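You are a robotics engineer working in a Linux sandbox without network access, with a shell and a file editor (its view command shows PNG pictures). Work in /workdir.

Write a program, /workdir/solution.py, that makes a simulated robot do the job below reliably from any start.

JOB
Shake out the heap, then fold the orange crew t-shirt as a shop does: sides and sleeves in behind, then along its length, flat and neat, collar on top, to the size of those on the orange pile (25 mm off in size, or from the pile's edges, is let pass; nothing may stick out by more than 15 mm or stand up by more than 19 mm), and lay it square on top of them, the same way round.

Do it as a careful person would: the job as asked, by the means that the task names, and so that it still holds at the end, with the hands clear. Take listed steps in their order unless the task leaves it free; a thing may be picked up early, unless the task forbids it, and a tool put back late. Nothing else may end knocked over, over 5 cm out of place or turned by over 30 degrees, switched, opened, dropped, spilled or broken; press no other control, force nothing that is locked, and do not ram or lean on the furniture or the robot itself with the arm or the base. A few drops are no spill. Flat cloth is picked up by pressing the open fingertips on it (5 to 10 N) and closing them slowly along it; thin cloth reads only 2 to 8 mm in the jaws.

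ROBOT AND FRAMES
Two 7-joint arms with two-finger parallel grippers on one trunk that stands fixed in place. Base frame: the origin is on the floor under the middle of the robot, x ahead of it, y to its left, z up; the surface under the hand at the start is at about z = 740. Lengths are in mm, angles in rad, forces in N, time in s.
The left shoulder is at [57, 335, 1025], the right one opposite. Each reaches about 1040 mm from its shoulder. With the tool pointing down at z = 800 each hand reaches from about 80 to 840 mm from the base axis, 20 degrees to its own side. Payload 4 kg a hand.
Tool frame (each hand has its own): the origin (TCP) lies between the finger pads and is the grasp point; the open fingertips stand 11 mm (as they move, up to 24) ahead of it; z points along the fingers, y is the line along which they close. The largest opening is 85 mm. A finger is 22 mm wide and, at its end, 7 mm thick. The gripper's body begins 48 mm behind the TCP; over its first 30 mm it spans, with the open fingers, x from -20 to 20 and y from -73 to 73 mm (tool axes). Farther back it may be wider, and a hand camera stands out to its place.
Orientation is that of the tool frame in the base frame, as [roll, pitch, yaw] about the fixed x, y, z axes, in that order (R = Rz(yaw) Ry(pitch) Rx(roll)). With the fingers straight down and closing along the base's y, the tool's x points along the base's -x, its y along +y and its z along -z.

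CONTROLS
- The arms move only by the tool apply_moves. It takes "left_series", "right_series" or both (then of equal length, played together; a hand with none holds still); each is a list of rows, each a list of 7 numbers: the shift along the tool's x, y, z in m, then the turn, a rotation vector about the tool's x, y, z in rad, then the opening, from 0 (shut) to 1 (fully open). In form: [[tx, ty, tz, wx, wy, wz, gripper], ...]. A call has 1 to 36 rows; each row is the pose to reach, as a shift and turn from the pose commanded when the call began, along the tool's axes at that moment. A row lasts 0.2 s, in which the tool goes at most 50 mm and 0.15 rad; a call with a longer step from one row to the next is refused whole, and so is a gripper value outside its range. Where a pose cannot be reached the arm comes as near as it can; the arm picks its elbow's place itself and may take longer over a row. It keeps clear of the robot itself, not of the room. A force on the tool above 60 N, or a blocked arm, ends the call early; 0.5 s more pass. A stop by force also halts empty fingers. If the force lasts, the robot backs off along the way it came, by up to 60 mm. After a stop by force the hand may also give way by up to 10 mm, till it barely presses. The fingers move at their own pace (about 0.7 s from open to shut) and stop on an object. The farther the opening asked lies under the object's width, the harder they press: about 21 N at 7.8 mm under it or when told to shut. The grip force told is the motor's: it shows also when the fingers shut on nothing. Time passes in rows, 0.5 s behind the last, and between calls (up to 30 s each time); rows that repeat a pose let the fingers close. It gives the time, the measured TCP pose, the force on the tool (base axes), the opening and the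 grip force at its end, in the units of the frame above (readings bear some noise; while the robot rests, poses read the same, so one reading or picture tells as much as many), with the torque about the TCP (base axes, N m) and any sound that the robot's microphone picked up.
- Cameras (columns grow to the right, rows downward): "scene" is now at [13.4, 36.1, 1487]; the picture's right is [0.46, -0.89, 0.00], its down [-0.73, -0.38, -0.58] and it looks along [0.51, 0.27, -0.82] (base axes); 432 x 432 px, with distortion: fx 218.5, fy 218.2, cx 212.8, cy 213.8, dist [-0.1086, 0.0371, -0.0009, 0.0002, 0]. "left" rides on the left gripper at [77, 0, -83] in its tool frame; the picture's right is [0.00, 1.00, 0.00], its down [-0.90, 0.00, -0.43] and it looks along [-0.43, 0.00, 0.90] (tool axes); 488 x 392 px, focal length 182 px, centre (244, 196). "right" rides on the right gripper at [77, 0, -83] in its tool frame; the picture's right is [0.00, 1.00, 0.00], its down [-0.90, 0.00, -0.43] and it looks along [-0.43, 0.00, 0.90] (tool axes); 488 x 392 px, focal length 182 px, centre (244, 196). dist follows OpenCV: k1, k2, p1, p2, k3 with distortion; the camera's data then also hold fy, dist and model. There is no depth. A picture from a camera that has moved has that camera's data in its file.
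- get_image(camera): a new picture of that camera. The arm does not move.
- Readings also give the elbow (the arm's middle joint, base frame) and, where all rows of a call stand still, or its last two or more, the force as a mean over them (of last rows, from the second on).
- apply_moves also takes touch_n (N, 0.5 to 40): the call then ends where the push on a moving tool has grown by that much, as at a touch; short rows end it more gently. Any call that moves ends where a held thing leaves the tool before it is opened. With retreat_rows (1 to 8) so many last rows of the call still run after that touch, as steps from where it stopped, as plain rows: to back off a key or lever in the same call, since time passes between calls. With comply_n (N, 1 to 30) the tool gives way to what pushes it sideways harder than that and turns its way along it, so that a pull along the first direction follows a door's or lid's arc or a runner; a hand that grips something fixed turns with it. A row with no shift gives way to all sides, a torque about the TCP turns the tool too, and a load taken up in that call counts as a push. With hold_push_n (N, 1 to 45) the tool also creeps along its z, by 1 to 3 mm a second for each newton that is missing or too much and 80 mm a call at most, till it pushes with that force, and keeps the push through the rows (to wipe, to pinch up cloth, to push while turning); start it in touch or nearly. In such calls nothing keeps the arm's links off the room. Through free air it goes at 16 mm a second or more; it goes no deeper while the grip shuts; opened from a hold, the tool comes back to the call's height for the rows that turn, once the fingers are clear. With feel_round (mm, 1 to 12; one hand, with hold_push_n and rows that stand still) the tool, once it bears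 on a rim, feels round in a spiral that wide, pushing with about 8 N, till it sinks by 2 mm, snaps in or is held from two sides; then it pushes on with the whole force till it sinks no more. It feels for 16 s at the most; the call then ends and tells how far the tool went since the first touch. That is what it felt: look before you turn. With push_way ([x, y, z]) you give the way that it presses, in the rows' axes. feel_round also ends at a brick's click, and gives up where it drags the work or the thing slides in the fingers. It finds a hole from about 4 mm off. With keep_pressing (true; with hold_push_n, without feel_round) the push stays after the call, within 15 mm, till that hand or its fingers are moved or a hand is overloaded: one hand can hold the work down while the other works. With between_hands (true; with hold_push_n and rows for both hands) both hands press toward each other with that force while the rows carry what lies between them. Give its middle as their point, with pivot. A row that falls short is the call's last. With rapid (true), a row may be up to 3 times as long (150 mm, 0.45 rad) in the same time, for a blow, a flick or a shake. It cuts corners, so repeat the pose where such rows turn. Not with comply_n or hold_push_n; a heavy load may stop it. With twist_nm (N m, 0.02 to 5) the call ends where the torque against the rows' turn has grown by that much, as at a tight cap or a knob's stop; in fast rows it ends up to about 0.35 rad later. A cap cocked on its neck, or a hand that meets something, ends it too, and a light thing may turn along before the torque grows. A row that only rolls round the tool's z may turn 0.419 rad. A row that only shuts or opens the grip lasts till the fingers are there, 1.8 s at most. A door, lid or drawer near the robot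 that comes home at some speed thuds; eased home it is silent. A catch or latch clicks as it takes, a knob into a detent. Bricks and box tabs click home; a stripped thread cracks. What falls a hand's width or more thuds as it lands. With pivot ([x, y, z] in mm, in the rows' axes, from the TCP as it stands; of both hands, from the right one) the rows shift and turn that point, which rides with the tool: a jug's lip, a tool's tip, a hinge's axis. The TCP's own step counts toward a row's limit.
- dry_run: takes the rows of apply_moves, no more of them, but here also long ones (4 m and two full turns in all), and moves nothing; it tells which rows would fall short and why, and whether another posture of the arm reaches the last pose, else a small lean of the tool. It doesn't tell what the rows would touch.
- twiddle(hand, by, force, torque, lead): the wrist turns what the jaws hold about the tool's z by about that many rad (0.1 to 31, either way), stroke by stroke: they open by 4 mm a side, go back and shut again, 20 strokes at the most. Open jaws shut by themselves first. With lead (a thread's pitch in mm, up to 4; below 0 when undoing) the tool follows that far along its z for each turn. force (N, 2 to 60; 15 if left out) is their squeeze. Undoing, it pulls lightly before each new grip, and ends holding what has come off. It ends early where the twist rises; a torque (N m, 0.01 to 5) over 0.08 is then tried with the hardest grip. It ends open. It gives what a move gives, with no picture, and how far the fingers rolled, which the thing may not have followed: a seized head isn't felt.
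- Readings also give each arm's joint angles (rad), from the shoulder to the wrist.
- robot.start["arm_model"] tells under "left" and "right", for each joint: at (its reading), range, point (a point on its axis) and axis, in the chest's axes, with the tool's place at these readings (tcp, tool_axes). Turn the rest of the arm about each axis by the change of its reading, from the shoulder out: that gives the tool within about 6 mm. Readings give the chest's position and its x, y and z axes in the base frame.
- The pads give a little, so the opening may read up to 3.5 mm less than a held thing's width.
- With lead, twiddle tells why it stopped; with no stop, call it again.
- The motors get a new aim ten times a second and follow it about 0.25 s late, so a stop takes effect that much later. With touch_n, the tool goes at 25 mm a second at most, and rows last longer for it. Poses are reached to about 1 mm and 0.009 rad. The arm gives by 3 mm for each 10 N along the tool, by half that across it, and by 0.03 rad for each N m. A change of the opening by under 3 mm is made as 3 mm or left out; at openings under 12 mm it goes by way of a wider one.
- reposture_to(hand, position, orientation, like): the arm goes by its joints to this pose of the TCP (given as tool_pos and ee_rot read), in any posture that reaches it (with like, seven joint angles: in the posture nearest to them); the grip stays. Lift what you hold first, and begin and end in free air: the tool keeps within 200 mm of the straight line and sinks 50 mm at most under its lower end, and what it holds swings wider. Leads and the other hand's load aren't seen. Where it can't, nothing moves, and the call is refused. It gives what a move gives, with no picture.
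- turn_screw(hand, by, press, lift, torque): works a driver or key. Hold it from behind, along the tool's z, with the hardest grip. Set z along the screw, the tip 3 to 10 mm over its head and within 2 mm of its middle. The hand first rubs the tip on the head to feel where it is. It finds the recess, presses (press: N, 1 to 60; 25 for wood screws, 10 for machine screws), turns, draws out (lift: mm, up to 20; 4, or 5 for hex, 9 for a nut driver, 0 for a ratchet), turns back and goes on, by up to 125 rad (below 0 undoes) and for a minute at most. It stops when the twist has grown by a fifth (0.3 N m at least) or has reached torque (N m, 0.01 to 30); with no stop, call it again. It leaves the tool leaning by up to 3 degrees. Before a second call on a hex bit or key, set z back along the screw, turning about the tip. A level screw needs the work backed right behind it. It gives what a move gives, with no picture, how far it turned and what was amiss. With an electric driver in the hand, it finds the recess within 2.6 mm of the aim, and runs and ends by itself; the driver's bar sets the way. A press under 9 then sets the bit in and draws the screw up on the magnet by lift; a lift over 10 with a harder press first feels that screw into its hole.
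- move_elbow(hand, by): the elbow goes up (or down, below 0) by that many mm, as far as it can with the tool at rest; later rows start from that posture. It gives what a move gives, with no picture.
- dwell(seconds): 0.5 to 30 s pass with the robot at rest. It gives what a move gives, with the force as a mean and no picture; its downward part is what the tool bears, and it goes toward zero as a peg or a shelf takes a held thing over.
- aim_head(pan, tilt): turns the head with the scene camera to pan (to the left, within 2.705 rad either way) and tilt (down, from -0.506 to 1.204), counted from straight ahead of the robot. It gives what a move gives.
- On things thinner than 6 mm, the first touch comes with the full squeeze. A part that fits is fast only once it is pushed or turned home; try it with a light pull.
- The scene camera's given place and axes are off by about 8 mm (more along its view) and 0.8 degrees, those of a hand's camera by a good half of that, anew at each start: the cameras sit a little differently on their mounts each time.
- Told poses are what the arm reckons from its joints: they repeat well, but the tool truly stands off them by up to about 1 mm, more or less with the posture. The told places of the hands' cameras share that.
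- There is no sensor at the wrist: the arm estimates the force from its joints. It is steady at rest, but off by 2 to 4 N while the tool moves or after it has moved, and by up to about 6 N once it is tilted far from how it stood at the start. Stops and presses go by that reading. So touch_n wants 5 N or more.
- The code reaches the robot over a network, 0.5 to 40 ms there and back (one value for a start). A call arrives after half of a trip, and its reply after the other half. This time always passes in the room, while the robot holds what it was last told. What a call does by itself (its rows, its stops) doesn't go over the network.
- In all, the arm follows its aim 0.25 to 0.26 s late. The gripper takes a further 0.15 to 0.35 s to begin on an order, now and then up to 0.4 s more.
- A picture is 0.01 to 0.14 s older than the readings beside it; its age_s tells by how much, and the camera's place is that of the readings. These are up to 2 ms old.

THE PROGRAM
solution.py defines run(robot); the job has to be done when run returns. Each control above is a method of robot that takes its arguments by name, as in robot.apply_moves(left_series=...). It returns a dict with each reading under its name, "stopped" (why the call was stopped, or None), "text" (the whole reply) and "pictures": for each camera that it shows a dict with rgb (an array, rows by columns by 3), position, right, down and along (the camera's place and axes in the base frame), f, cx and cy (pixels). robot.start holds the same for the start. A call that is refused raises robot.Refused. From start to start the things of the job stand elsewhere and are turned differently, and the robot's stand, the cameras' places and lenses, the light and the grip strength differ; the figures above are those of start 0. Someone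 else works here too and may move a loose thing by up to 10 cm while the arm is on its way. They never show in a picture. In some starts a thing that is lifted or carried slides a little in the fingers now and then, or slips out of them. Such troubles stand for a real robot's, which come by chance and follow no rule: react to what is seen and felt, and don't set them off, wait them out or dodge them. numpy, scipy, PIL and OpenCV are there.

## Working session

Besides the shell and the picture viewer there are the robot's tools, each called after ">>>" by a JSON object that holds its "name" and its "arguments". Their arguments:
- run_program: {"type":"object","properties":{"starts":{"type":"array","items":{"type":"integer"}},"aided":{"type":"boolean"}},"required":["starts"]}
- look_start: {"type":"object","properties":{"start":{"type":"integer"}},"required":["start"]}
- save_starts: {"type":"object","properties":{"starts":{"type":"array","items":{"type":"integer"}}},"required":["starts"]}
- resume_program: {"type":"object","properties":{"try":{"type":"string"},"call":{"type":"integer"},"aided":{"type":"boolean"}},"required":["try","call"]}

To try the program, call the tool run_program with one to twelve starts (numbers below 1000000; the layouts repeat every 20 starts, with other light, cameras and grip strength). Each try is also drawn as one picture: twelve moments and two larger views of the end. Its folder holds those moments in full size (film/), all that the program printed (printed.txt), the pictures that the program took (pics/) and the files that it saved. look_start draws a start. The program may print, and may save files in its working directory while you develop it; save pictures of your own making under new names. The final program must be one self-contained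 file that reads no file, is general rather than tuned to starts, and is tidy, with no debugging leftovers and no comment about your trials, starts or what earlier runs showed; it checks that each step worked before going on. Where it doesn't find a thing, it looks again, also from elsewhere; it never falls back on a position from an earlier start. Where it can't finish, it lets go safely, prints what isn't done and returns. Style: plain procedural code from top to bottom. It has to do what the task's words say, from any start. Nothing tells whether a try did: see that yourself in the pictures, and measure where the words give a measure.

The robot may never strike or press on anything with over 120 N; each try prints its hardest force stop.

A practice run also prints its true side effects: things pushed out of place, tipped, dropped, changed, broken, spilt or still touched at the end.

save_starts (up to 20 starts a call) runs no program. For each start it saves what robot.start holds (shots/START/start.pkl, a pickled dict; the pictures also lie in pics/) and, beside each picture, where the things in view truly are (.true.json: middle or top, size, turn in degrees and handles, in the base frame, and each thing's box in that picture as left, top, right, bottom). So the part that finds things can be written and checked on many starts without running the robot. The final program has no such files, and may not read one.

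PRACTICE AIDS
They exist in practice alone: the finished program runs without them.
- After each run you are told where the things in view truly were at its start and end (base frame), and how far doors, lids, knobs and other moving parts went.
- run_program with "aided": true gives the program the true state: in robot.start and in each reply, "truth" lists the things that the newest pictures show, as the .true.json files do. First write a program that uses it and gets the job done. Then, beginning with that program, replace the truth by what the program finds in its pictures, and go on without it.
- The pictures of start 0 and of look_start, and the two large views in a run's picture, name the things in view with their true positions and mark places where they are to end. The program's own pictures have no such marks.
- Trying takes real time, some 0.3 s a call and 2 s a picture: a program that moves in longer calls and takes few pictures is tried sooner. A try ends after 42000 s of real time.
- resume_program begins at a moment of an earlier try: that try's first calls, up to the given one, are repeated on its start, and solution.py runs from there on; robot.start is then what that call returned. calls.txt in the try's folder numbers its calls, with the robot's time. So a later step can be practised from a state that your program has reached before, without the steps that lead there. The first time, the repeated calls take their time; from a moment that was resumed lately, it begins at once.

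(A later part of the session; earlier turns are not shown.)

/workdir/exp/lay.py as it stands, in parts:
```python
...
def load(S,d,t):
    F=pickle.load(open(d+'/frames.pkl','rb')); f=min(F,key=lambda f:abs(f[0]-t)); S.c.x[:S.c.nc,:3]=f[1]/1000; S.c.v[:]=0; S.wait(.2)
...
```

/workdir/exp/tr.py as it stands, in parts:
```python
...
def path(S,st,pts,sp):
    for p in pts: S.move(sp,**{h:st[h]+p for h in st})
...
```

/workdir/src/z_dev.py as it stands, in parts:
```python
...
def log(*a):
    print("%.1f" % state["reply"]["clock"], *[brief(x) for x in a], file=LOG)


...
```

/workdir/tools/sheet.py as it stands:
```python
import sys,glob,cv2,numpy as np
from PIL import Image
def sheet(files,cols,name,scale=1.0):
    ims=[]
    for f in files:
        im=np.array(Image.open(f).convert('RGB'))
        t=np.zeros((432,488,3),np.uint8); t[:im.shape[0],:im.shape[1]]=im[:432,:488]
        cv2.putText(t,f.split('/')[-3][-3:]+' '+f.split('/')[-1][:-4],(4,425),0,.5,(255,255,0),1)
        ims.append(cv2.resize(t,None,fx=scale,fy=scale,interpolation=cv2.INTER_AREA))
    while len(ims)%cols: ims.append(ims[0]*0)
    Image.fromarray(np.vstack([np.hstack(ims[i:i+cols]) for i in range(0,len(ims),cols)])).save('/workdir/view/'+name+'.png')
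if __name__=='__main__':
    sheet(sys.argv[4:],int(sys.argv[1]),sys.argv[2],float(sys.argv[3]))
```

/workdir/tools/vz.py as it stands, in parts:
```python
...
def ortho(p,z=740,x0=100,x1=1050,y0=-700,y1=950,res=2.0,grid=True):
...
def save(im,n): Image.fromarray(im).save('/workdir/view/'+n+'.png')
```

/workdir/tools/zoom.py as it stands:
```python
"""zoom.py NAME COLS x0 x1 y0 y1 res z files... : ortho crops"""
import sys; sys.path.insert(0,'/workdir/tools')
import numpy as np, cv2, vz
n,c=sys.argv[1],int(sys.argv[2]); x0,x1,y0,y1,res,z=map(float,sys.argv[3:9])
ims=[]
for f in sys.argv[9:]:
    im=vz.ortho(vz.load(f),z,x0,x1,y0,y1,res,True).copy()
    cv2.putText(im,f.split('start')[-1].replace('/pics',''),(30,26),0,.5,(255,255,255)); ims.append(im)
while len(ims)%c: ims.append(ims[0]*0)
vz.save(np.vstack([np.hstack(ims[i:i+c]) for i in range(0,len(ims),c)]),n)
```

View /workdir/view/a.png

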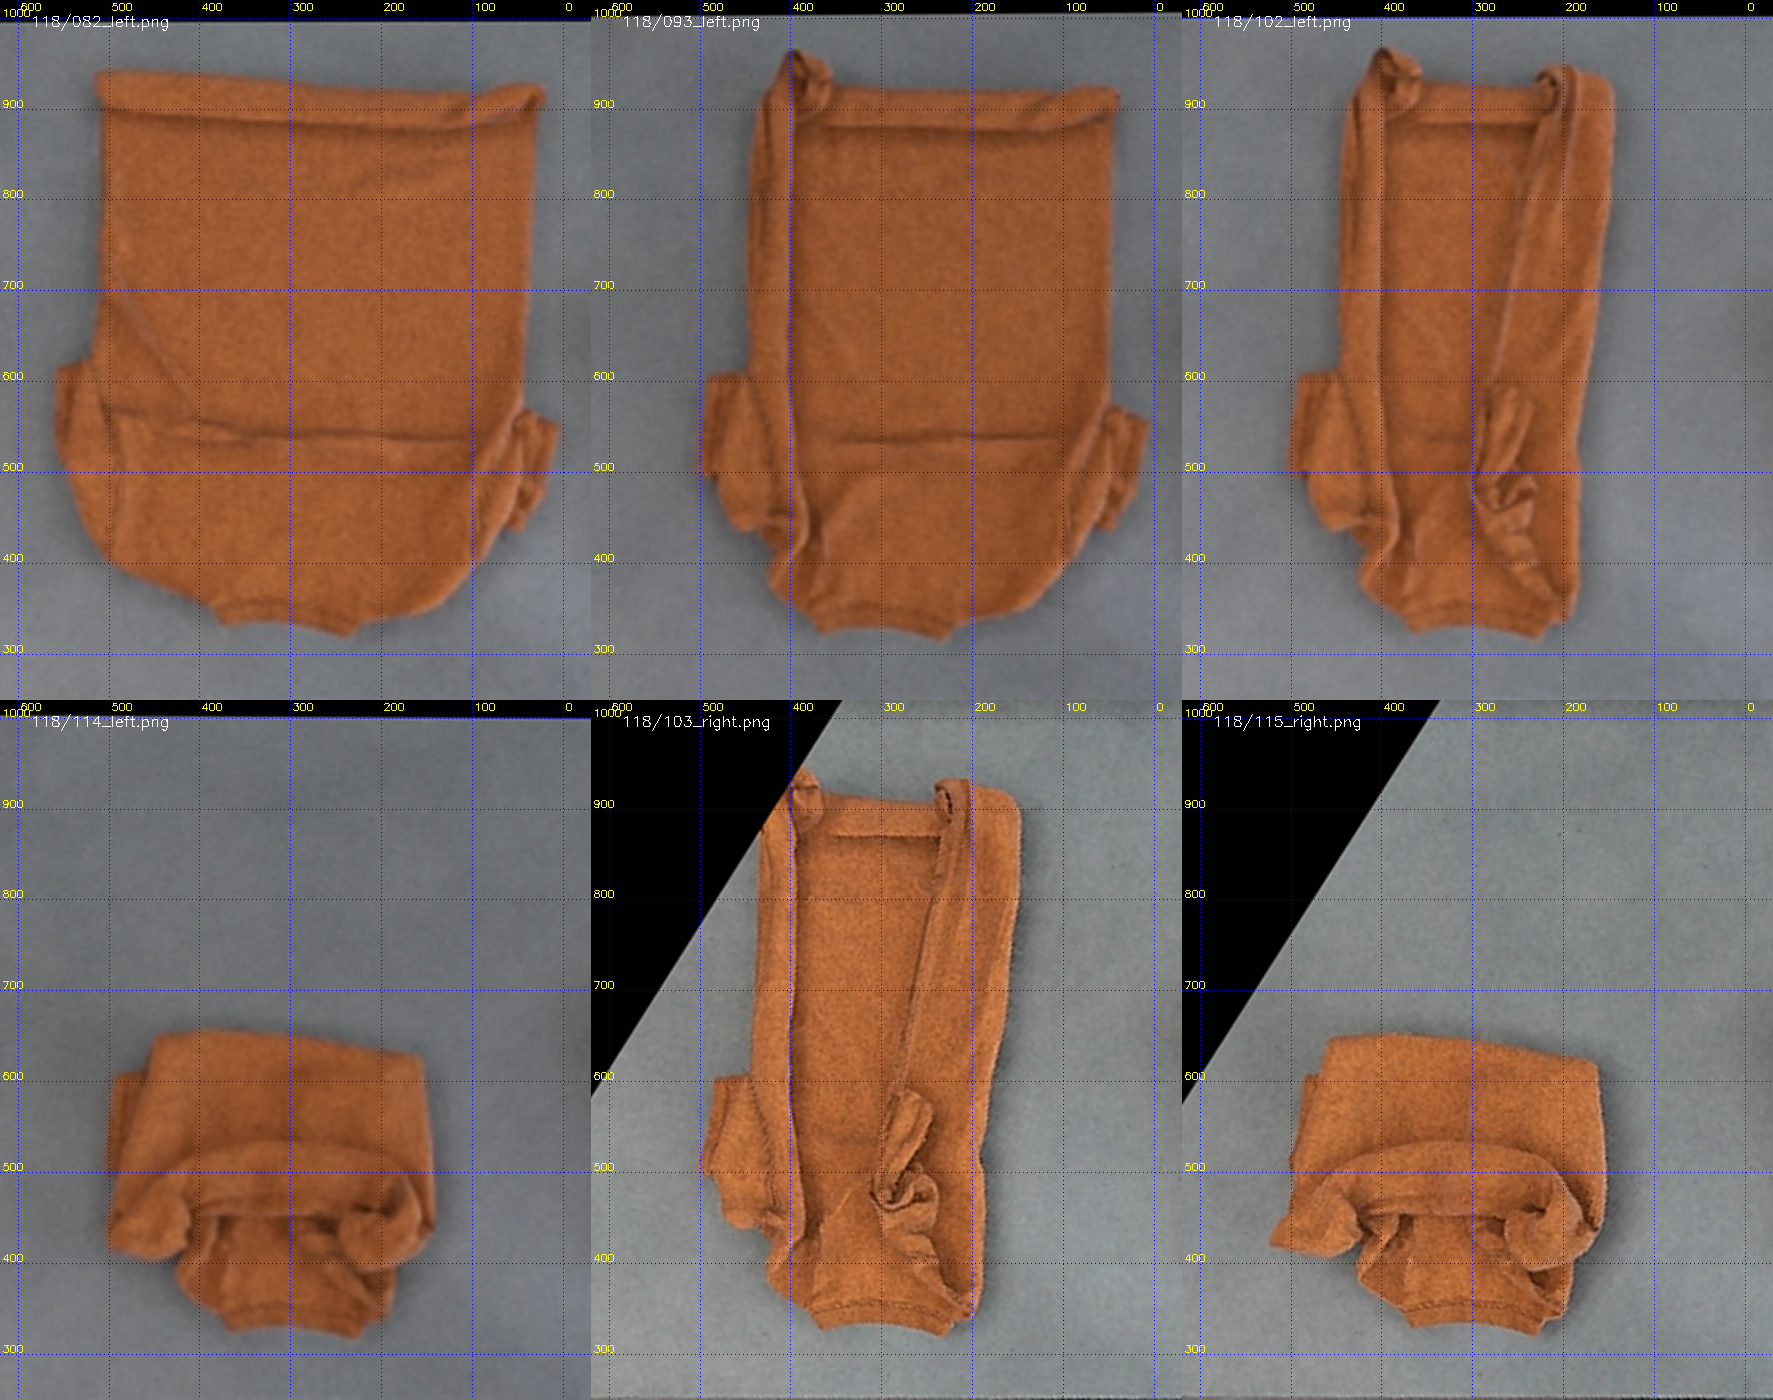

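```bash
cd /workdir; python3 tools/zoom.py a 2 350 930 -90 790 0.95 744 runs/010_start112/pics/037_left.png runs/010_start114/pics/036_left.png runs/010_start118/pics/047_left.png runs/010_start120/pics/035_left.png runs/010_start112/pics/080_left.png runs/010_start123/pics/081_left.png && echo ok; for d in runs/010_*; do grep -B2 "FIT" $d/log.txt | grep -A2 "pic left" | grep -v "pic right" | grep -B1 "angle=\(2.[23]\|0.[678]\).*area=2[012]" | grep -o "top_z.*" | sed "s/^/${d: -3} /"; done
```

```text
ok
112 top_z=773 own_corners=[[830,768,752],[539,466,746],[837,7.00,743],[409,519,748]] lies_open=0.62 neck=[543,167,742]}
113 top_z=779 own_corners=[[789,709,767],[527,433,746],[799,-43,757],[406,502,742]] lies_open=0.60 neck=[520,144,742]}
114 top_z=779 own_corners=[[813,758,751],[535,490,746],[805,21,752],[397,536,749]] lies_open=0.63 neck=[523,190,742]}
116 top_z=777 own_corners=[[797,728,742],[533,436,757],[775,-19,772],[391,487,743]] lies_open=0.64 neck=[521,133,742]}
117 top_z=781 own_corners=[[838,719,754],[543,430,758],[829,-43,761],[402,477,744]] lies_open=0.63 neck=[537,125,742]}
118 top_z=782 own_corners=[[790,731,749],[524,431,746],[797,-25,769],[396,480,749]] lies_open=0.63 neck=[529,135,742]}
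119 top_z=788 own_corners=[[818,712,747],[538,389,747],[811,-49,758],[399,441,746]] lies_open=0.62 neck=[558,99,742]}
120 top_z=788 own_corners=[[821,744,767],[575,428,746],[835,-5.00,754],[437,478,748]] lies_open=0.61 neck=[582,141,742]}
121 top_z=793 own_corners=[[800,710,743],[546,391,746],[796,-28,758],[404,448,747]] lies_open=0.61 neck=[562,105,742]}
122 top_z=774 own_corners=[[847,721,764],[528,397,749],[846,-38,759],[397,466,744]] lies_open=0.64 neck=[524,111,742]}
123 top_z=785 own_corners=[[779,707,749],[544,386,756],[792,-42,759],[400,430,746]] lies_open=0.62 neck=[555,92,742]}
123 top_z=779 own_corners=[[510,279,749],[801,-36,755],[375,229,743],[833,694,755]] lies_open=0.63 neck=[540,574,742]}
```

View /workdir/view/a.png

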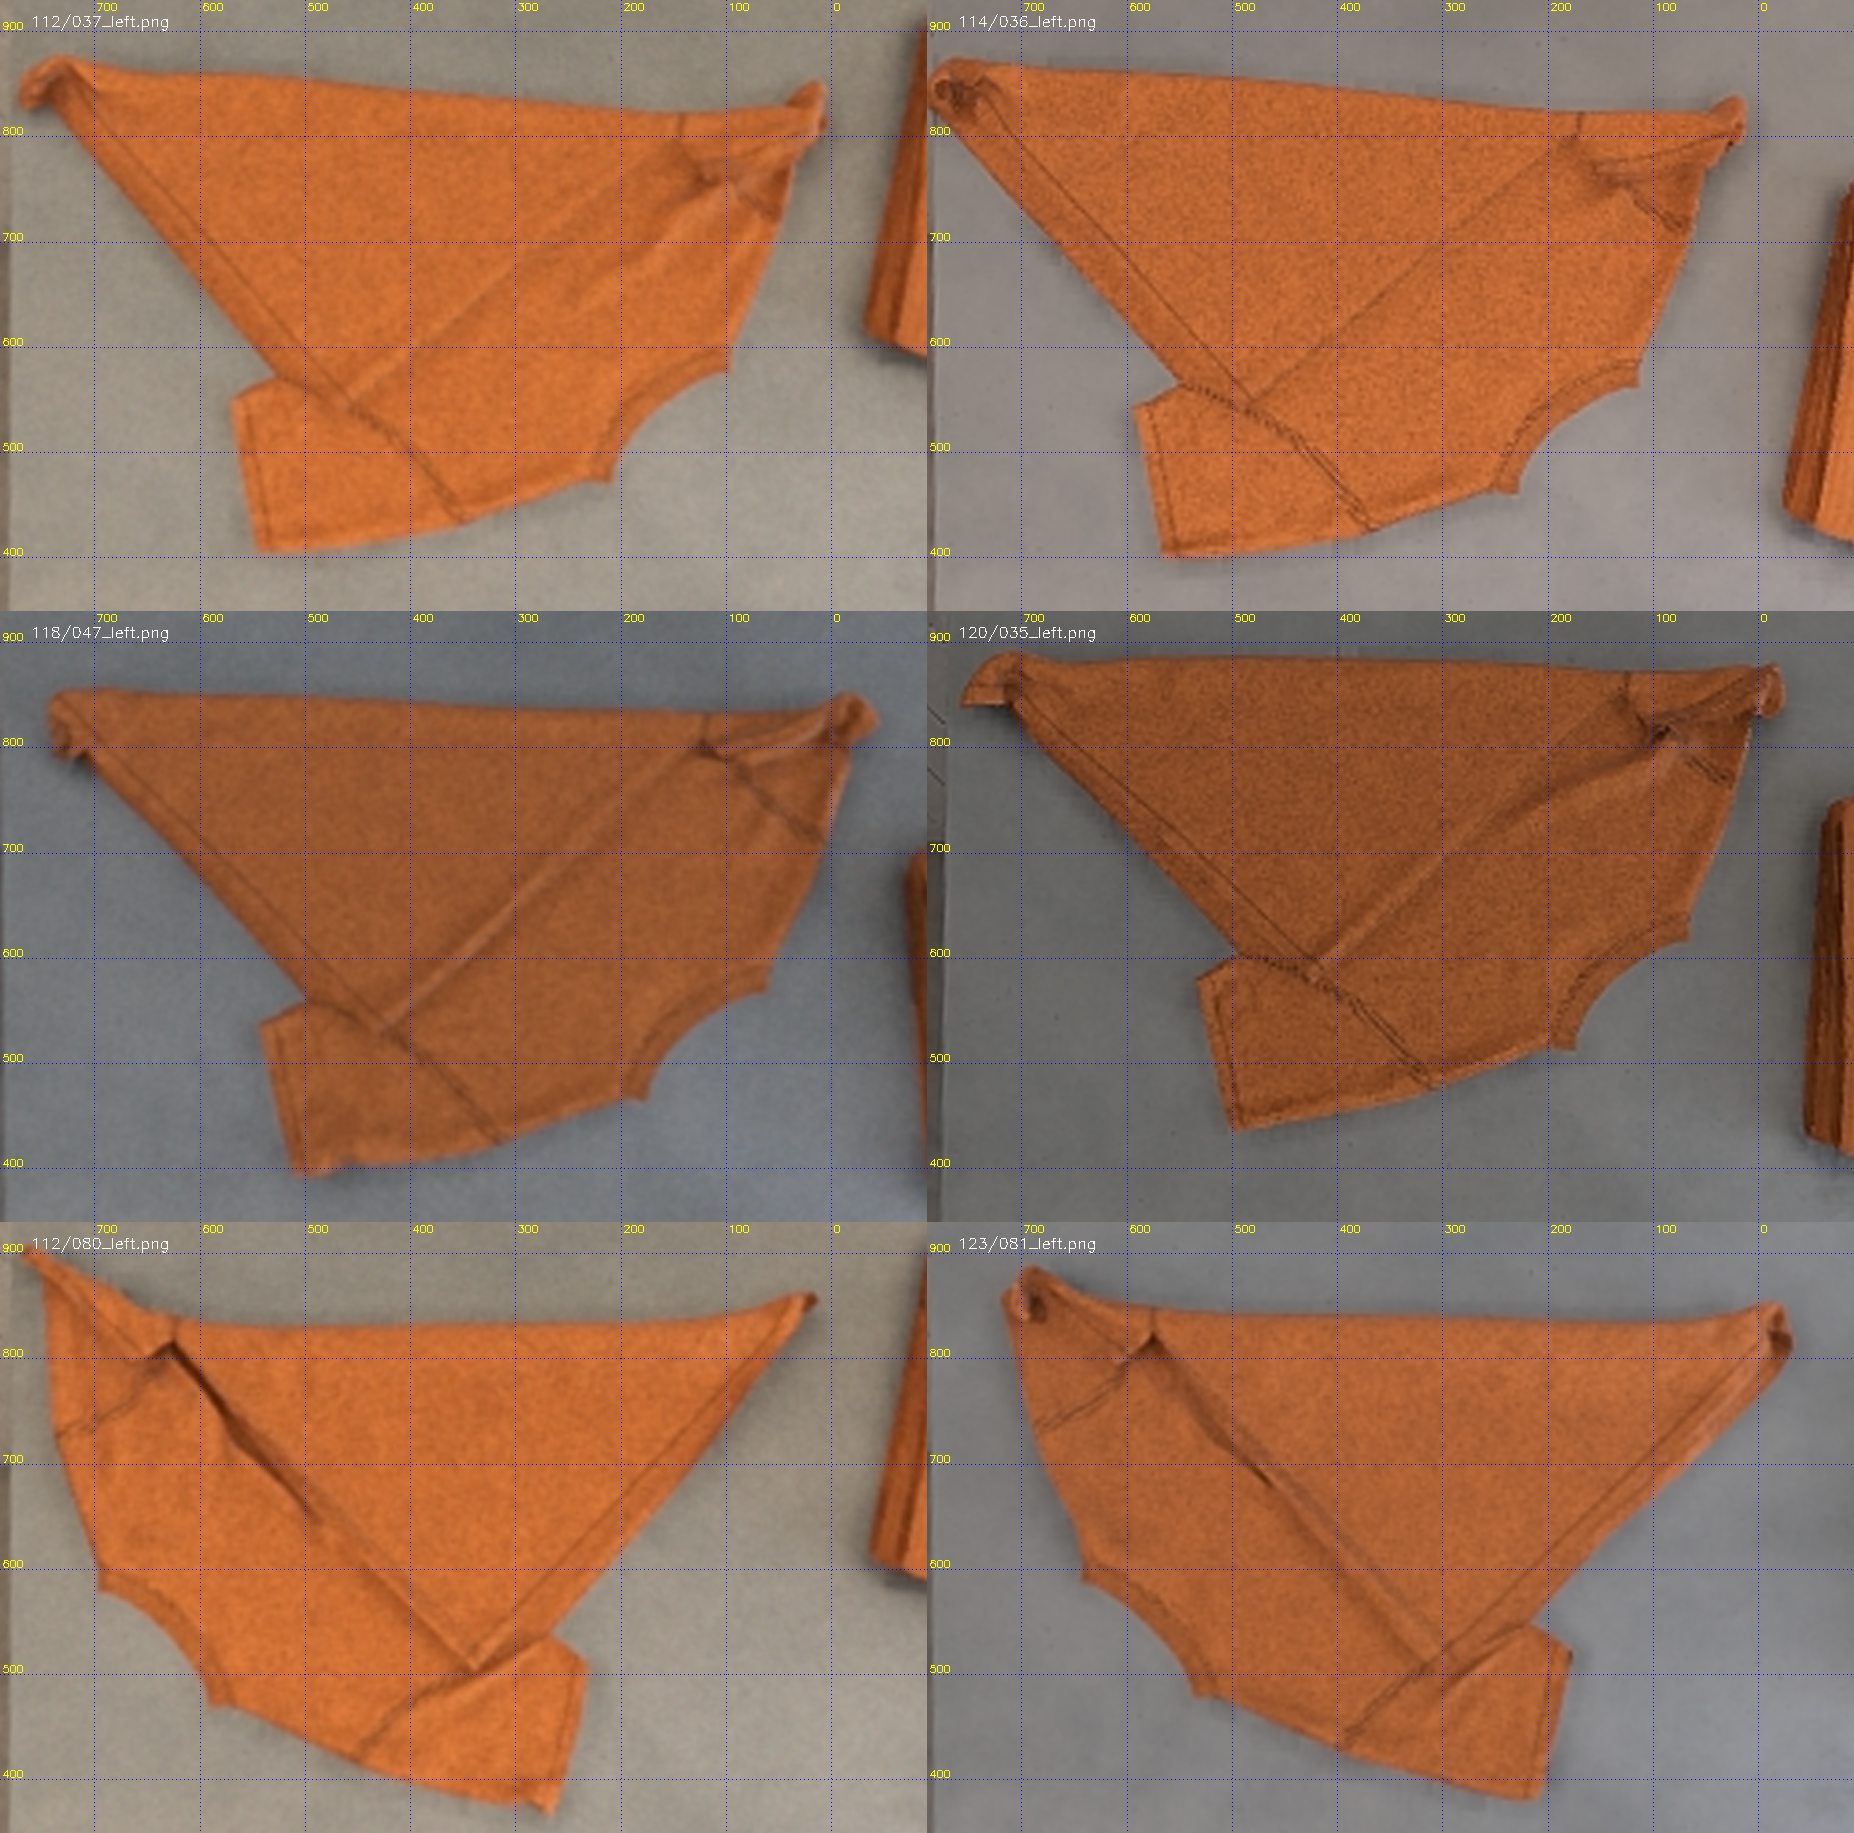

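```bash
cd /workdir; for d in runs/010_*; do python3 - $d <<'E'
import sys,re
L=open(sys.argv[1]+'/log.txt').read().split('\n') if __import__('os').path.exists(sys.argv[1]+'/log.txt') else []
for i,l in enumerate(L):
    if re.match(r'[\d.]+ pinch',l):
        out=[]
        for k in (1,2):
            m=L[i+k]
            out.append(m.split()[0]+' '+' '.join('%s z%s F%s w%s'%(a,b,c,d) for a,b,c,d in re.findall(r'\| (\w) \[[^,]*,[^,]*,([^\]]*)\] F\[[^,]*,[^,]*, ([^\]]*)\] w([\d.]+)',m) if float(b)<900))
        nxt=re.search(r'\. (\S+)',L[i+3]); 
        print(sys.argv[1][-3:],l.split()[0],l.split()[-1],'|',' -> '.join(out),'|',nxt.group(1)[:30] if nxt else L[i+3][:40])
E
done
```

```text
112 10.3 50 | 11.8 r z767 F-2 w50.4 -> 18.1 r z790 F-2 w6.6 | take_lowest_point<lay_from_far
112 28.4 50 | 30.2 l z763 F6 w50.0 -> 33.0 l z789 F0 w4.9 | raise_between<lay_from_far_end
112 53.0 46 | 55.8 l z764 F8 w45.8 r z766 F1 w46.5 -> 62.1 l z789 F1 w4.5 r z789 F-3 w4.5 | raise_between<lay_from_shoulde
112 86.3 50 | 88.5 r z765 F-1 w50.4 -> 95.4 r z790 F-2 w2.8 | take_lowest_point<lay_from_far
112 109.9 50 | 111.6 l z763 F2 w50.4 -> 114.5 l z789 F1 w3.8 | raise_between<lay_from_far_end
113 11.3 50 | 13.6 r z767 F2 w50.5 -> 17.1 r z792 F-1 w4.5 | take_lowest_point<lay_from_far
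113 26.5 50 | 28.5 l z764 F5 w50.5 -> 35.2 l z788 F0 w5.2 | raise_between<lay_from_far_end
113 54.8 46 | 58.3 l z764 F5 w46.5 r z765 F4 w46.5 -> 65.0 l z790 F0 w4.5 r z787 F0 w3.5 | raise_between<lay_from_shoulde
113 86.8 40 | 90.3 l z766 F14 w40.8 r z766 F6 w40.8 -> 97.2 l z787 F1 w5.5 r z792 F-1 w4.0 | raise_between<lay_from_hem
114 10.5 50 | 12.0 r z768 F1 w50.4 -> 15.5 r z792 F-1 w4.4 | take_lowest_point<lay_from_far
114 24.2 50 | 26.3 l z763 F5 w50.4 -> 29.0 l z789 F-1 w4.8 | raise_between<lay_from_far_end
114 48.6 46 | 52.6 l z764 F6 w46.4 r z766 F-1 w45.6 -> 55.5 l z788 F2 w3.6 r z791 F-2 w0.0 | 55.5 pinch {right=[671,105]} 62
114 55.5 62 | 57.0 r z763 F0 w62.3 -> 63.1 r z789 F-2 w3.6 | raise_between<lay_from_shoulde
114 87.1 40 | 90.7 l z765 F3 w40.5 r z765 F-1 w40.1 -> 98.2 l z788 F2 w5.5 r z790 F-1 w4.4 | raise_between<lay_from_hem
114 137.9 44 | 142.5 l z766 F1 w44.1 r z764 F1 w43.5 -> 146.8 l z792 F0 w4.0 r z788 F-1 w4.4 | swing_over<fold_side
116 11.7 50 | 13.4 r z765 F2 w50.4 -> 17.1 r z789 F2 w5.6 | take_lowest_point<lay_from_far
116 25.3 50 | 27.4 l z763 F7 w50.4 -> 30.3 l z788 F0 w4.8 | take_lowest_point<lay_from_far
116 43.8 50 | 46.5 r z762 F1 w50.8 -> 49.4 r z785 F-1 w4.0 | raise_between<lay_from_far_end
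116 70.2 46 | 74.6 l z764 F5 w46.0 r z766 F1 w45.6 -> 81.7 l z788 F0 w3.6 r z790 F-1 w3.2 | raise_between<lay_from_shoulde
117 8.8 50 | 10.4 r z764 F2 w50.5 -> 13.1 r z789 F-2 w6.5 | take_lowest_point<lay_from_far
117 21.4 50 | 23.2 l z762 F6 w50.8 -> 26.1 l z789 F-1 w4.9 | take_lowest_point<lay_from_far
117 36.7 50 | 39.7 r z762 F5 w50.0 -> 43.2 r z785 F1 w4.3 | raise_between<lay_from_far_end
117 64.4 46 | 68.0 l z764 F2 w45.9 r z766 F5 w46.4 -> 70.7 l z790 F-1 w3.2 r z788 F2 w2.7 | raise_between<lay_from_shoulde
117 92.7 50 | 95.0 r z765 F0 w50.0 -> 101.5 r z790 F0 w1.9 | take_lowest_point<lay_from_far
118 10.9 50 | 13.2 r z765 F2 w50.0 -> 16.7 r z790 F0 w6.1 | take_lowest_point<lay_from_far
118 25.7 50 | 27.5 l z762 F1 w50.4 -> 29.4 l z789 F-2 w4.0 | take_lowest_point<lay_from_far
118 39.7 50 | 42.5 r z763 F0 w50.4 -> 45.0 r z786 F-2 w4.8 | raise_between<lay_from_far_end
118 65.7 46 | 69.7 l z764 F4 w46.4 r z766 F2 w46.0 -> 75.8 l z789 F-1 w4.0 r z788 F-3 w2.5 | raise_between<lay_from_shoulde
118 97.8 40 | 100.8 l z765 F4 w41.2 r z765 F5 w40.9 -> 108.7 l z788 F0 w4.4 r z789 F1 w4.8 | raise_between<lay_from_hem
118 138.9 44 | 142.2 l z769 F6 w44.1 r z763 F1 w44.1 -> 146.3 l z790 F2 w6.1 r z786 F-3 w4.0 | swing_over<fold_side
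118 155.7 44 | 159.1 l z769 F4 w44.1 r z766 F2 w44.5 -> 162.6 l z793 F-1 w4.4 r z787 F-3 w5.1 | swing_over<fold_side
118 178.2 50 | 182.5 l z767 F3 w50.0 r z769 F1 w50.4 -> 185.2 l z791 F0 w1.5 r z790 F-3 w1.5 | swing_over<fold_length
118 193.5 64 | 197.2 l z770 F0 w63.6 r z769 F-1 w64.4 -> 200.2 l z797 F-2 w3.6 r z794 F-2 w4.0 | lift_onto_pile<fold_and_lay
119 8.9 50 | 10.4 r z765 F3 w50.5 -> 13.9 r z790 F1 w5.3 | take_lowest_point<lay_from_far
119 23.6 50 | 25.5 l z763 F7 w50.8 -> 29.5 l z789 F1 w4.0 | raise_between<lay_from_far_end
119 50.2 46 | 54.5 l z764 F2 w45.9 r z766 F4 w45.9 -> 60.6 l z790 F0 w3.6 r z788 F2 w5.3 | raise_between<lay_from_shoulde
119 85.4 50 | 87.8 r z765 F6 w52.5 -> 91.0 r z790 F3 w2.0 | take_lowest_point<lay_from_far
119 109.5 50 | 111.2 l z764 F7 w51.2 -> 113.5 l z788 F0 w3.3 | raise_between<lay_from_far_end
120 9.8 50 | 12.1 r z764 F0 w50.4 -> 18.9 r z789 F0 w6.0 | take_lowest_point<lay_from_far
120 27.1 50 | 29.2 l z762 F4 w50.4 -> 32.1 l z789 F0 w4.8 | raise_between<lay_from_far_end
120 53.3 46 | 56.5 l z764 F3 w46.3 r z765 F-2 w46.3 -> 59.2 l z789 F0 w3.6 r z788 F-3 w2.4 | raise_between<lay_from_shoulde
120 80.8 40 | 84.0 l z765 F9 w40.8 r z765 F2 w40.1 -> 90.8 l z787 F-1 w4.8 r z788 F-2 w4.3 | raise_between<lay_from_hem
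121 10.1 50 | 12.4 r z764 F2 w50.4 -> 15.7 r z790 F0 w5.2 | take_lowest_point<lay_from_far
121 24.0 50 | 25.9 l z762 F4 w50.4 -> 28.3 l z788 F-2 w3.6 | raise_between<lay_from_far_end
121 49.0 46 | 52.0 l z764 F-1 w46.0 r z768 F4 w46.0 -> 55.5 l z790 F-2 w3.1 r z792 F0 w3.6 | raise_between<lay_from_shoulde
121 82.9 40 | 85.7 l z765 F-1 w39.6 r z765 F3 w40.0 -> 92.5 l z790 F-2 w4.0 r z788 F0 w4.0 | raise_between<lay_from_hem
121 113.6 36 | 117.8 l z768 F1 w35.5 r z766 F5 w36.4 -> 124.7 l z788 F-1 w4.3 r z785 F2 w6.5 | swing_over<fold_side
121 135.8 36 | 139.2 l z768 F5 w36.8 r z765 F1 w36.0 -> 145.8 l z790 F-2 w4.0 r z788 F2 w4.0 | swing_over<fold_side
121 156.4 50 | 159.6 l z770 F2 w50.4 r z766 F1 w49.6 -> 166.0 l z793 F0 w6.0 r z789 F2 w4.3 | swing_over<fold_length
121 174.2 85 | 177.9 l z810 F0 w85.2 r z793 F0 w85.2 -> 178.7 l z808 F-1 w85.2 r z775 F-1 w85.2 | 178.7 SETBACK a hand could not get to it
122 11.6 50 | 13.1 r z765 F4 w50.5 -> 16.1 r z790 F0 w4.8 | take_lowest_point<lay_from_far
122 24.2 50 | 26.3 l z762 F1 w50.5 -> 30.0 l z788 F-1 w4.0 | raise_between<lay_from_far_end
122 50.5 46 | 54.4 l z763 F5 w46.5 r z766 F3 w45.5 -> 61.3 l z788 F-1 w3.5 r z789 F0 w3.2 | raise_between<lay_from_shoulde
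122 95.9 50 | 98.7 r z762 F3 w50.0 -> 104.9 r z786 F2 w3.2 | raise_between<lay_from_far_end
123 11.1 50 | 13.3 r z765 F2 w50.4 -> 17.0 r z790 F-2 w5.6 | take_lowest_point<lay_from_far
123 25.4 50 | 27.1 l z763 F5 w50.4 -> 30.2 l z788 F1 w4.0 | raise_between<lay_from_far_end
123 49.7 46 | 53.7 l z764 F4 w46.4 r z768 F0 w46.0 -> 57.6 l z789 F0 w3.6 r z793 F0 w4.8 | raise_between<lay_from_shoulde
123 82.4 50 | 84.7 r z766 F0 w50.0 -> 95.7 r z792 F-1 w2.4 | take_lowest_point<lay_from_far
123 108.4 50 | 110.2 l z763 F4 w50.4 -> 116.5 l z787 F1 w4.4 | raise_between<lay_from_far_endTraceback (most recent call last):
  File "<stdin>", line 8, in <module>
IndexError: list index out of range
```

```bash
cd /workdir; ls sim; head -c 3000 sim/cloth.py 2>/dev/null
```

```text
cloth.py
gen.py
heaps
jit.py
kern.py
kin.py
mock.py
pins.py
import numpy as np, cv2, os
from scipy.spatial import Delaunay
import jit
K=jit.build(os.path.dirname(os.path.abspath(__file__))+'/kern.py')
GEO=dict(hem=(255,0),pit=(255,415),cuff=(298,392),tip=(365,500),sh=(210,620),neck=(75,672),fd=85,bd=22)
PAR=dict(h=24.,B=8e-6,rho=0.2,th=0.0024,mu_c=0.5,mu_t=0.5,mu_g=1.5,damp=1.2,air=0.25,bd=0.02,comp=0.01,sq=0)
def seg(a,b,h):
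    a,b=np.array(a,float),np.array(b,float); n=max(1,int(round(np.linalg.norm(b-a)/h))); return [a+(b-a)*k/n for k in range(n)]
def mesh(g,h,sq=0):
    m=lambda p:(-p[0],p[1]); pts=[]; tris=[]; side=[]; idx={}
    for s,dep in ((0,g['fd']),(1,g['bd'])):
        B=[]; nx,ny=g['neck']; na=int(round((np.pi*(nx+dep)/2+20)/h/2))*2
        arc=[np.array([nx*np.cos(t),ny-dep*np.sin(t)]) for t in np.linspace(0,np.pi,na+1)[:-1]]
        R=[g[k] for k in('hem','pit','cuff','tip','sh','neck')]; Lf=[m(p) for p in R[::-1]]
        for i in range(5): B+=[(p,i!=2 or k==0) for k,p in enumerate(seg(R[i],R[i+1],h))]
        B+=[(p,k==0) for k,p in enumerate(arc)]
        for i in range(5): B+=[(p,i!=2 or k==0) for k,p in enumerate(seg(Lf[i],Lf[i+1],h))]
        B+=[(p,k==0) for k,p in enumerate(seg(Lf[-1],R[0],h))]
        poly=np.array([p for p,_ in B],np.float32); P=list(B)
        hx=510/round(510/h); hy=415/round(415/h)
        for j,y in enumerate(np.arange(hy,900,hy) if sq else np.arange(h*.866,900,h*.866)):
            for x in (np.arange(-30,30)*hx-255%hx*0+(round(510/h)%2)*hx/2 if sq else np.arange(-30,30)*h+(j%2)*h/2):
                if cv2.pointPolygonTest(poly,(float(x),float(y)),True)>.55*h: P.append((np.array([x,y]),False))
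        ids=[]
        for p,sh in P:
            k=(round(p[0],2),round(p[1],2),-1 if sh else s)
            if k not in idx: idx[k]=len(pts); pts.append([p[0],p[1],0 if sh else 1-2*s])
            ids.append(idx[k])
        Q=np.array([p for p,_ in P])
        Qd=Q+(np.c_[np.cos(np.pi*Q[:,1]/hy)*np.cos(np.pi*(Q[:,0]+255)/hx)*0+np.cos(np.pi*Q[:,1]/hy)*.01,0*Q[:,0]] if sq else 0)
        for t in Delaunay(Qd).simplices:
            c=Q[t].mean(0)
            if cv2.pointPolygonTest(poly,(float(c[0]),float(c[1])),True)>1 and abs(np.linalg.det(Q[t[1:]]-Q[t[0]]))>5: tris.append([ids[k] for k in (t if s==0 else t[::-1])]); side.append(s)
    tris=np.array(tris); side=np.array(side); pts=np.array(pts)
    _,keep=np.unique(np.sort(tris,1),axis=0,return_index=True)
    return pts,tris[np.sort(keep)].astype(np.int32),side[np.sort(keep)]
BOX=np.array([[x,y,z] for x in(0,1) for y in(0,1) for z in(0,1)],float)
BT=np.array([[0,1,3],[0,3,2],[4,6,7],[4,7,5],[0,4,5],[0,5,1],[2,3,7],[2,7,6],[0,2,6],[0,6,4],[1,5,7],[1,7,3]])
def tipz(w): return 11+57*(np.sqrt(1-(0.652-(85-w)/114)**2)-0.758)*13/13.5
def fingers(w):
    t=tipz(w); o=[]
    for s in(-1,1):
        o.append(BOX*[22,s*7,38]+[-11,s*w/2,t-38]); b=BOX*[24,s*16,40]+[-12,s*(w/2+3),t-78]; o.append(b)
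    return np.vstack(o)
def v4(a): a=np.asarray(a,float); return np.ascontiguousarray(np.concatenate([a,np.zeros(a.shape[:-1]+(4-
```

```bash
cd /workdir; python3 tools/zoom.py a 4 250 1020 -30 620 1.4 744 runs/010_start121/pics/{071,081,091,101}_left.png runs/010_start114/pics/{076,089}_left.png runs/010_start114/pics/090_right.png runs/010_start121/pics/102_right.png && python3 tools/sheet.py 4 b 1.25 runs/010_start118/pics/{121_scene,123_scene,126_left,127_right}.png && python3 - <<'E'
from PIL import Image
a,b=Image.open('/workdir/view/a.png'),Image.open('/workdir/view/b.png')
b=b.resize((a.width,b.height*a.width//b.width))
c=Image.new('RGB',(a.width,a.height+b.height)); c.paste(a,(0,0)); c.paste(b,(0,a.height)); c.save('/workdir/view/a.png')
E
```

```text
(no output)
```

View /workdir/view/a.png

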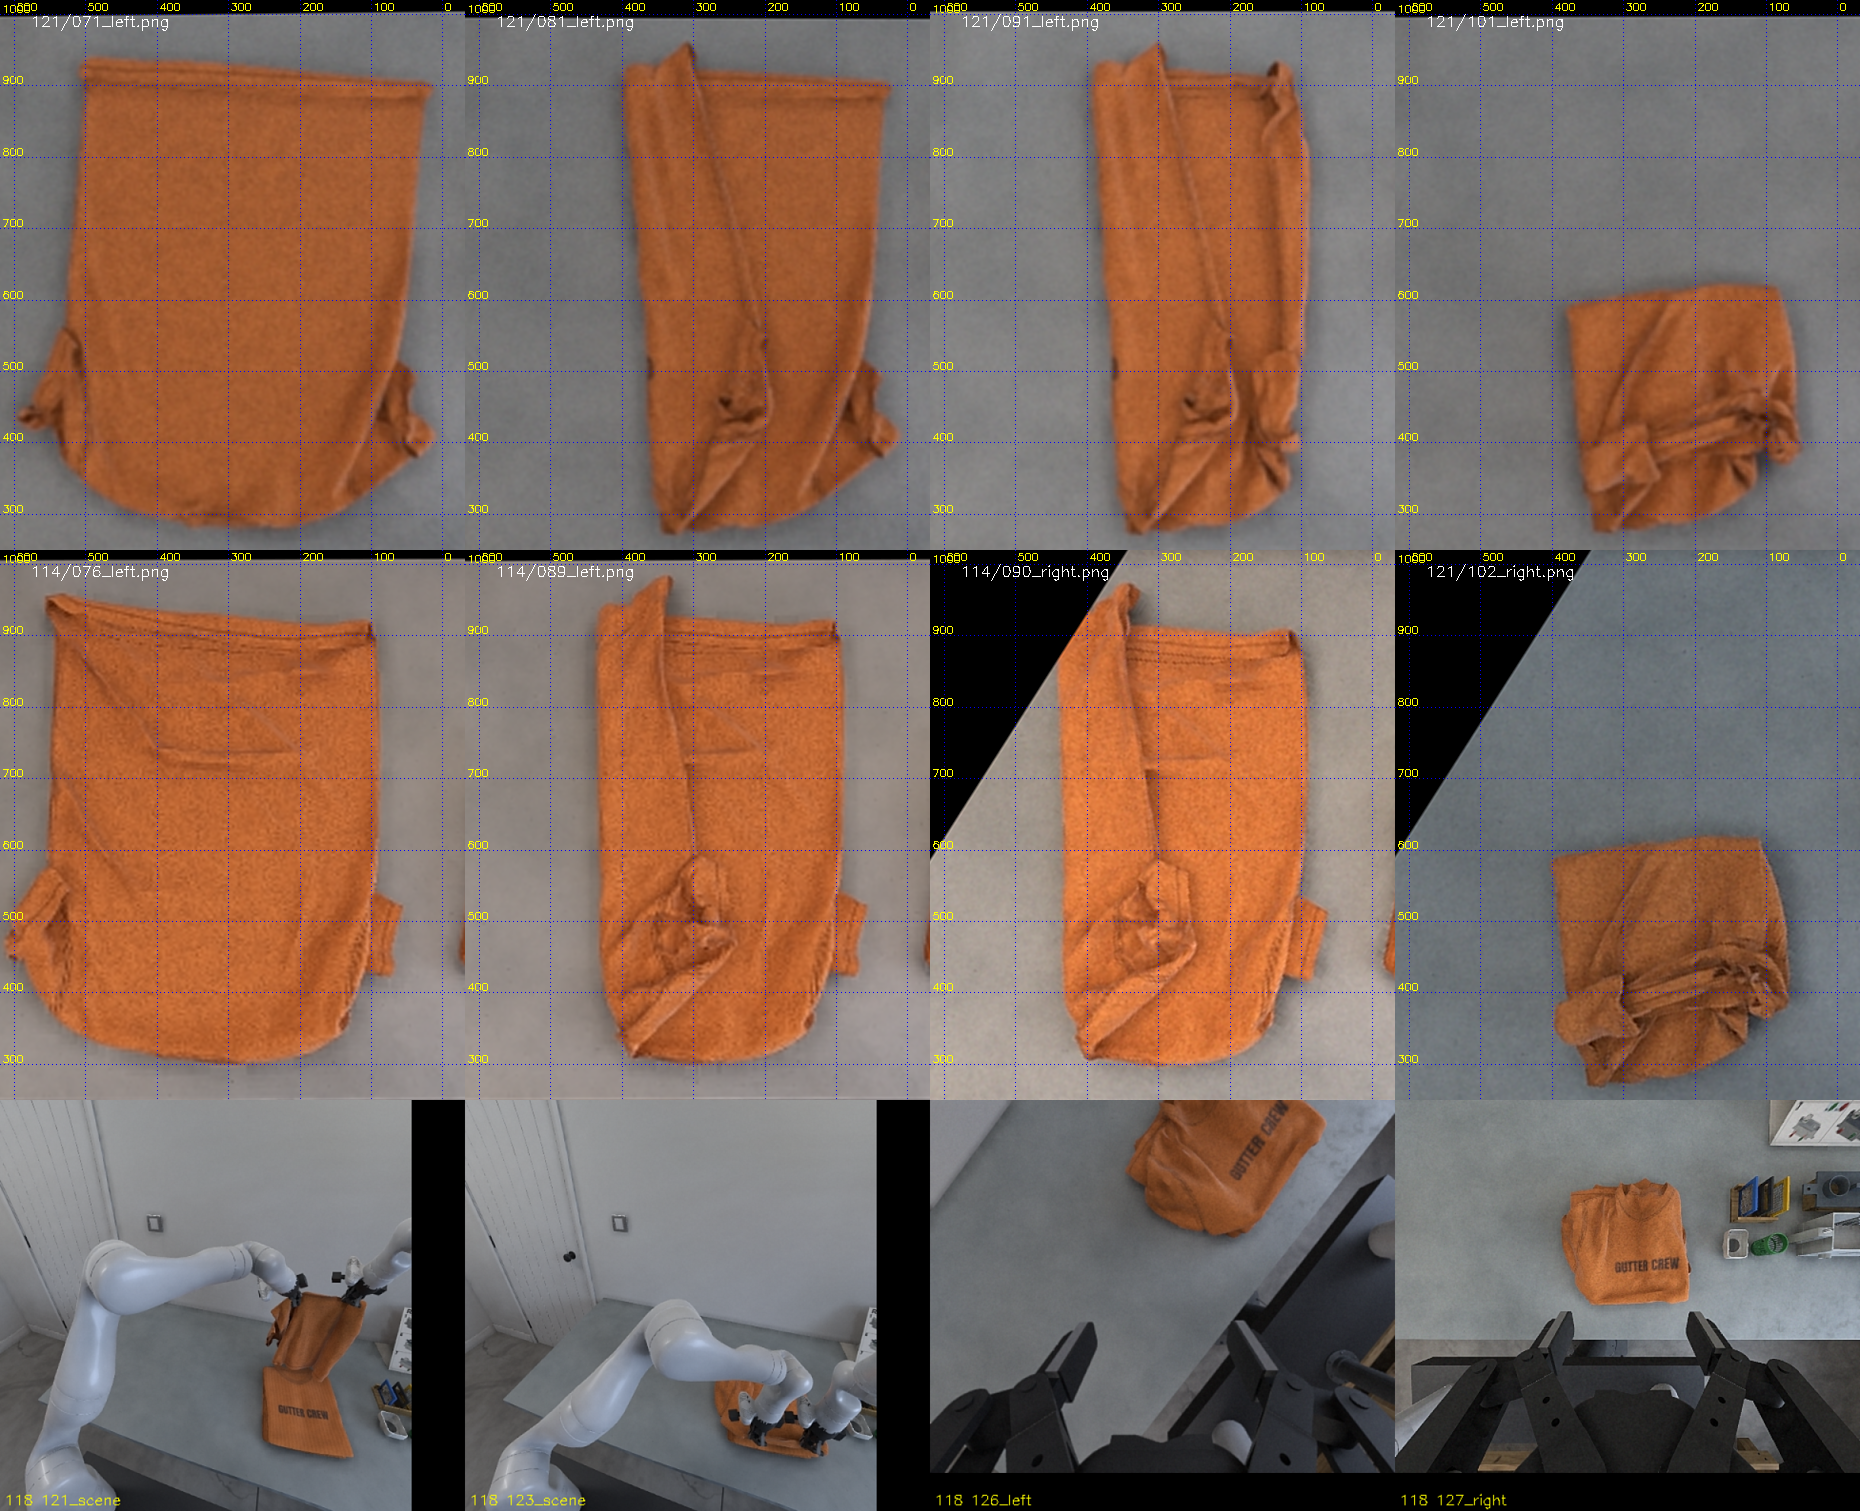

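```bash
cd /workdir; cat > /tmp/e.py <<'E'
import sys,glob; sys.path.insert(0,'/workdir/tools')
import numpy as np, cv2, vz
ims=[]
for d in sorted(glob.glob('runs/010_*')):
    fs=sorted(glob.glob(d+'/pics/*_left.png'))
    if len(fs)<2: continue
    im=vz.ortho(vz.load(fs[1]),740,120,1160,-300,950,3.0,True).copy()
    cv2.putText(im,d[-3:],(40,30),0,.6,(255,255,255)); ims.append(im)
while len(ims)%4: ims.append(ims[0]*0)
vz.save(np.vstack([np.hstack(ims[i:i+4]) for i in range(0,len(ims),4)]),'a')
E
python3 /tmp/e.py; python3 -c "
import json;print(json.dumps(json.load(open('/workdir/shots/3/pics/000_scene.true.json')))[:2500])"
```

```text
{"time_s": 0.0, "things": [{"name": "orange crew t-shirt", "centre": [447.0, 253.0, 784.0], "corners": [[357.0, 323.0, 743.0], [381.0, 108.0, 747.0], [555.0, 181.0, 750.0], [510.0, 328.0, 801.0]], "top_z": 884.0, "own_corners": [[353.0, 245.0, 743.0], [457.0, 271.0, 742.0], [366.0, 128.0, 752.0], [378.0, 312.0, 741.0]], "lies_open": 0.12, "neck": [556.0, 221.0, 744.0], "box": [206, 204, 256, 261]}]}
```

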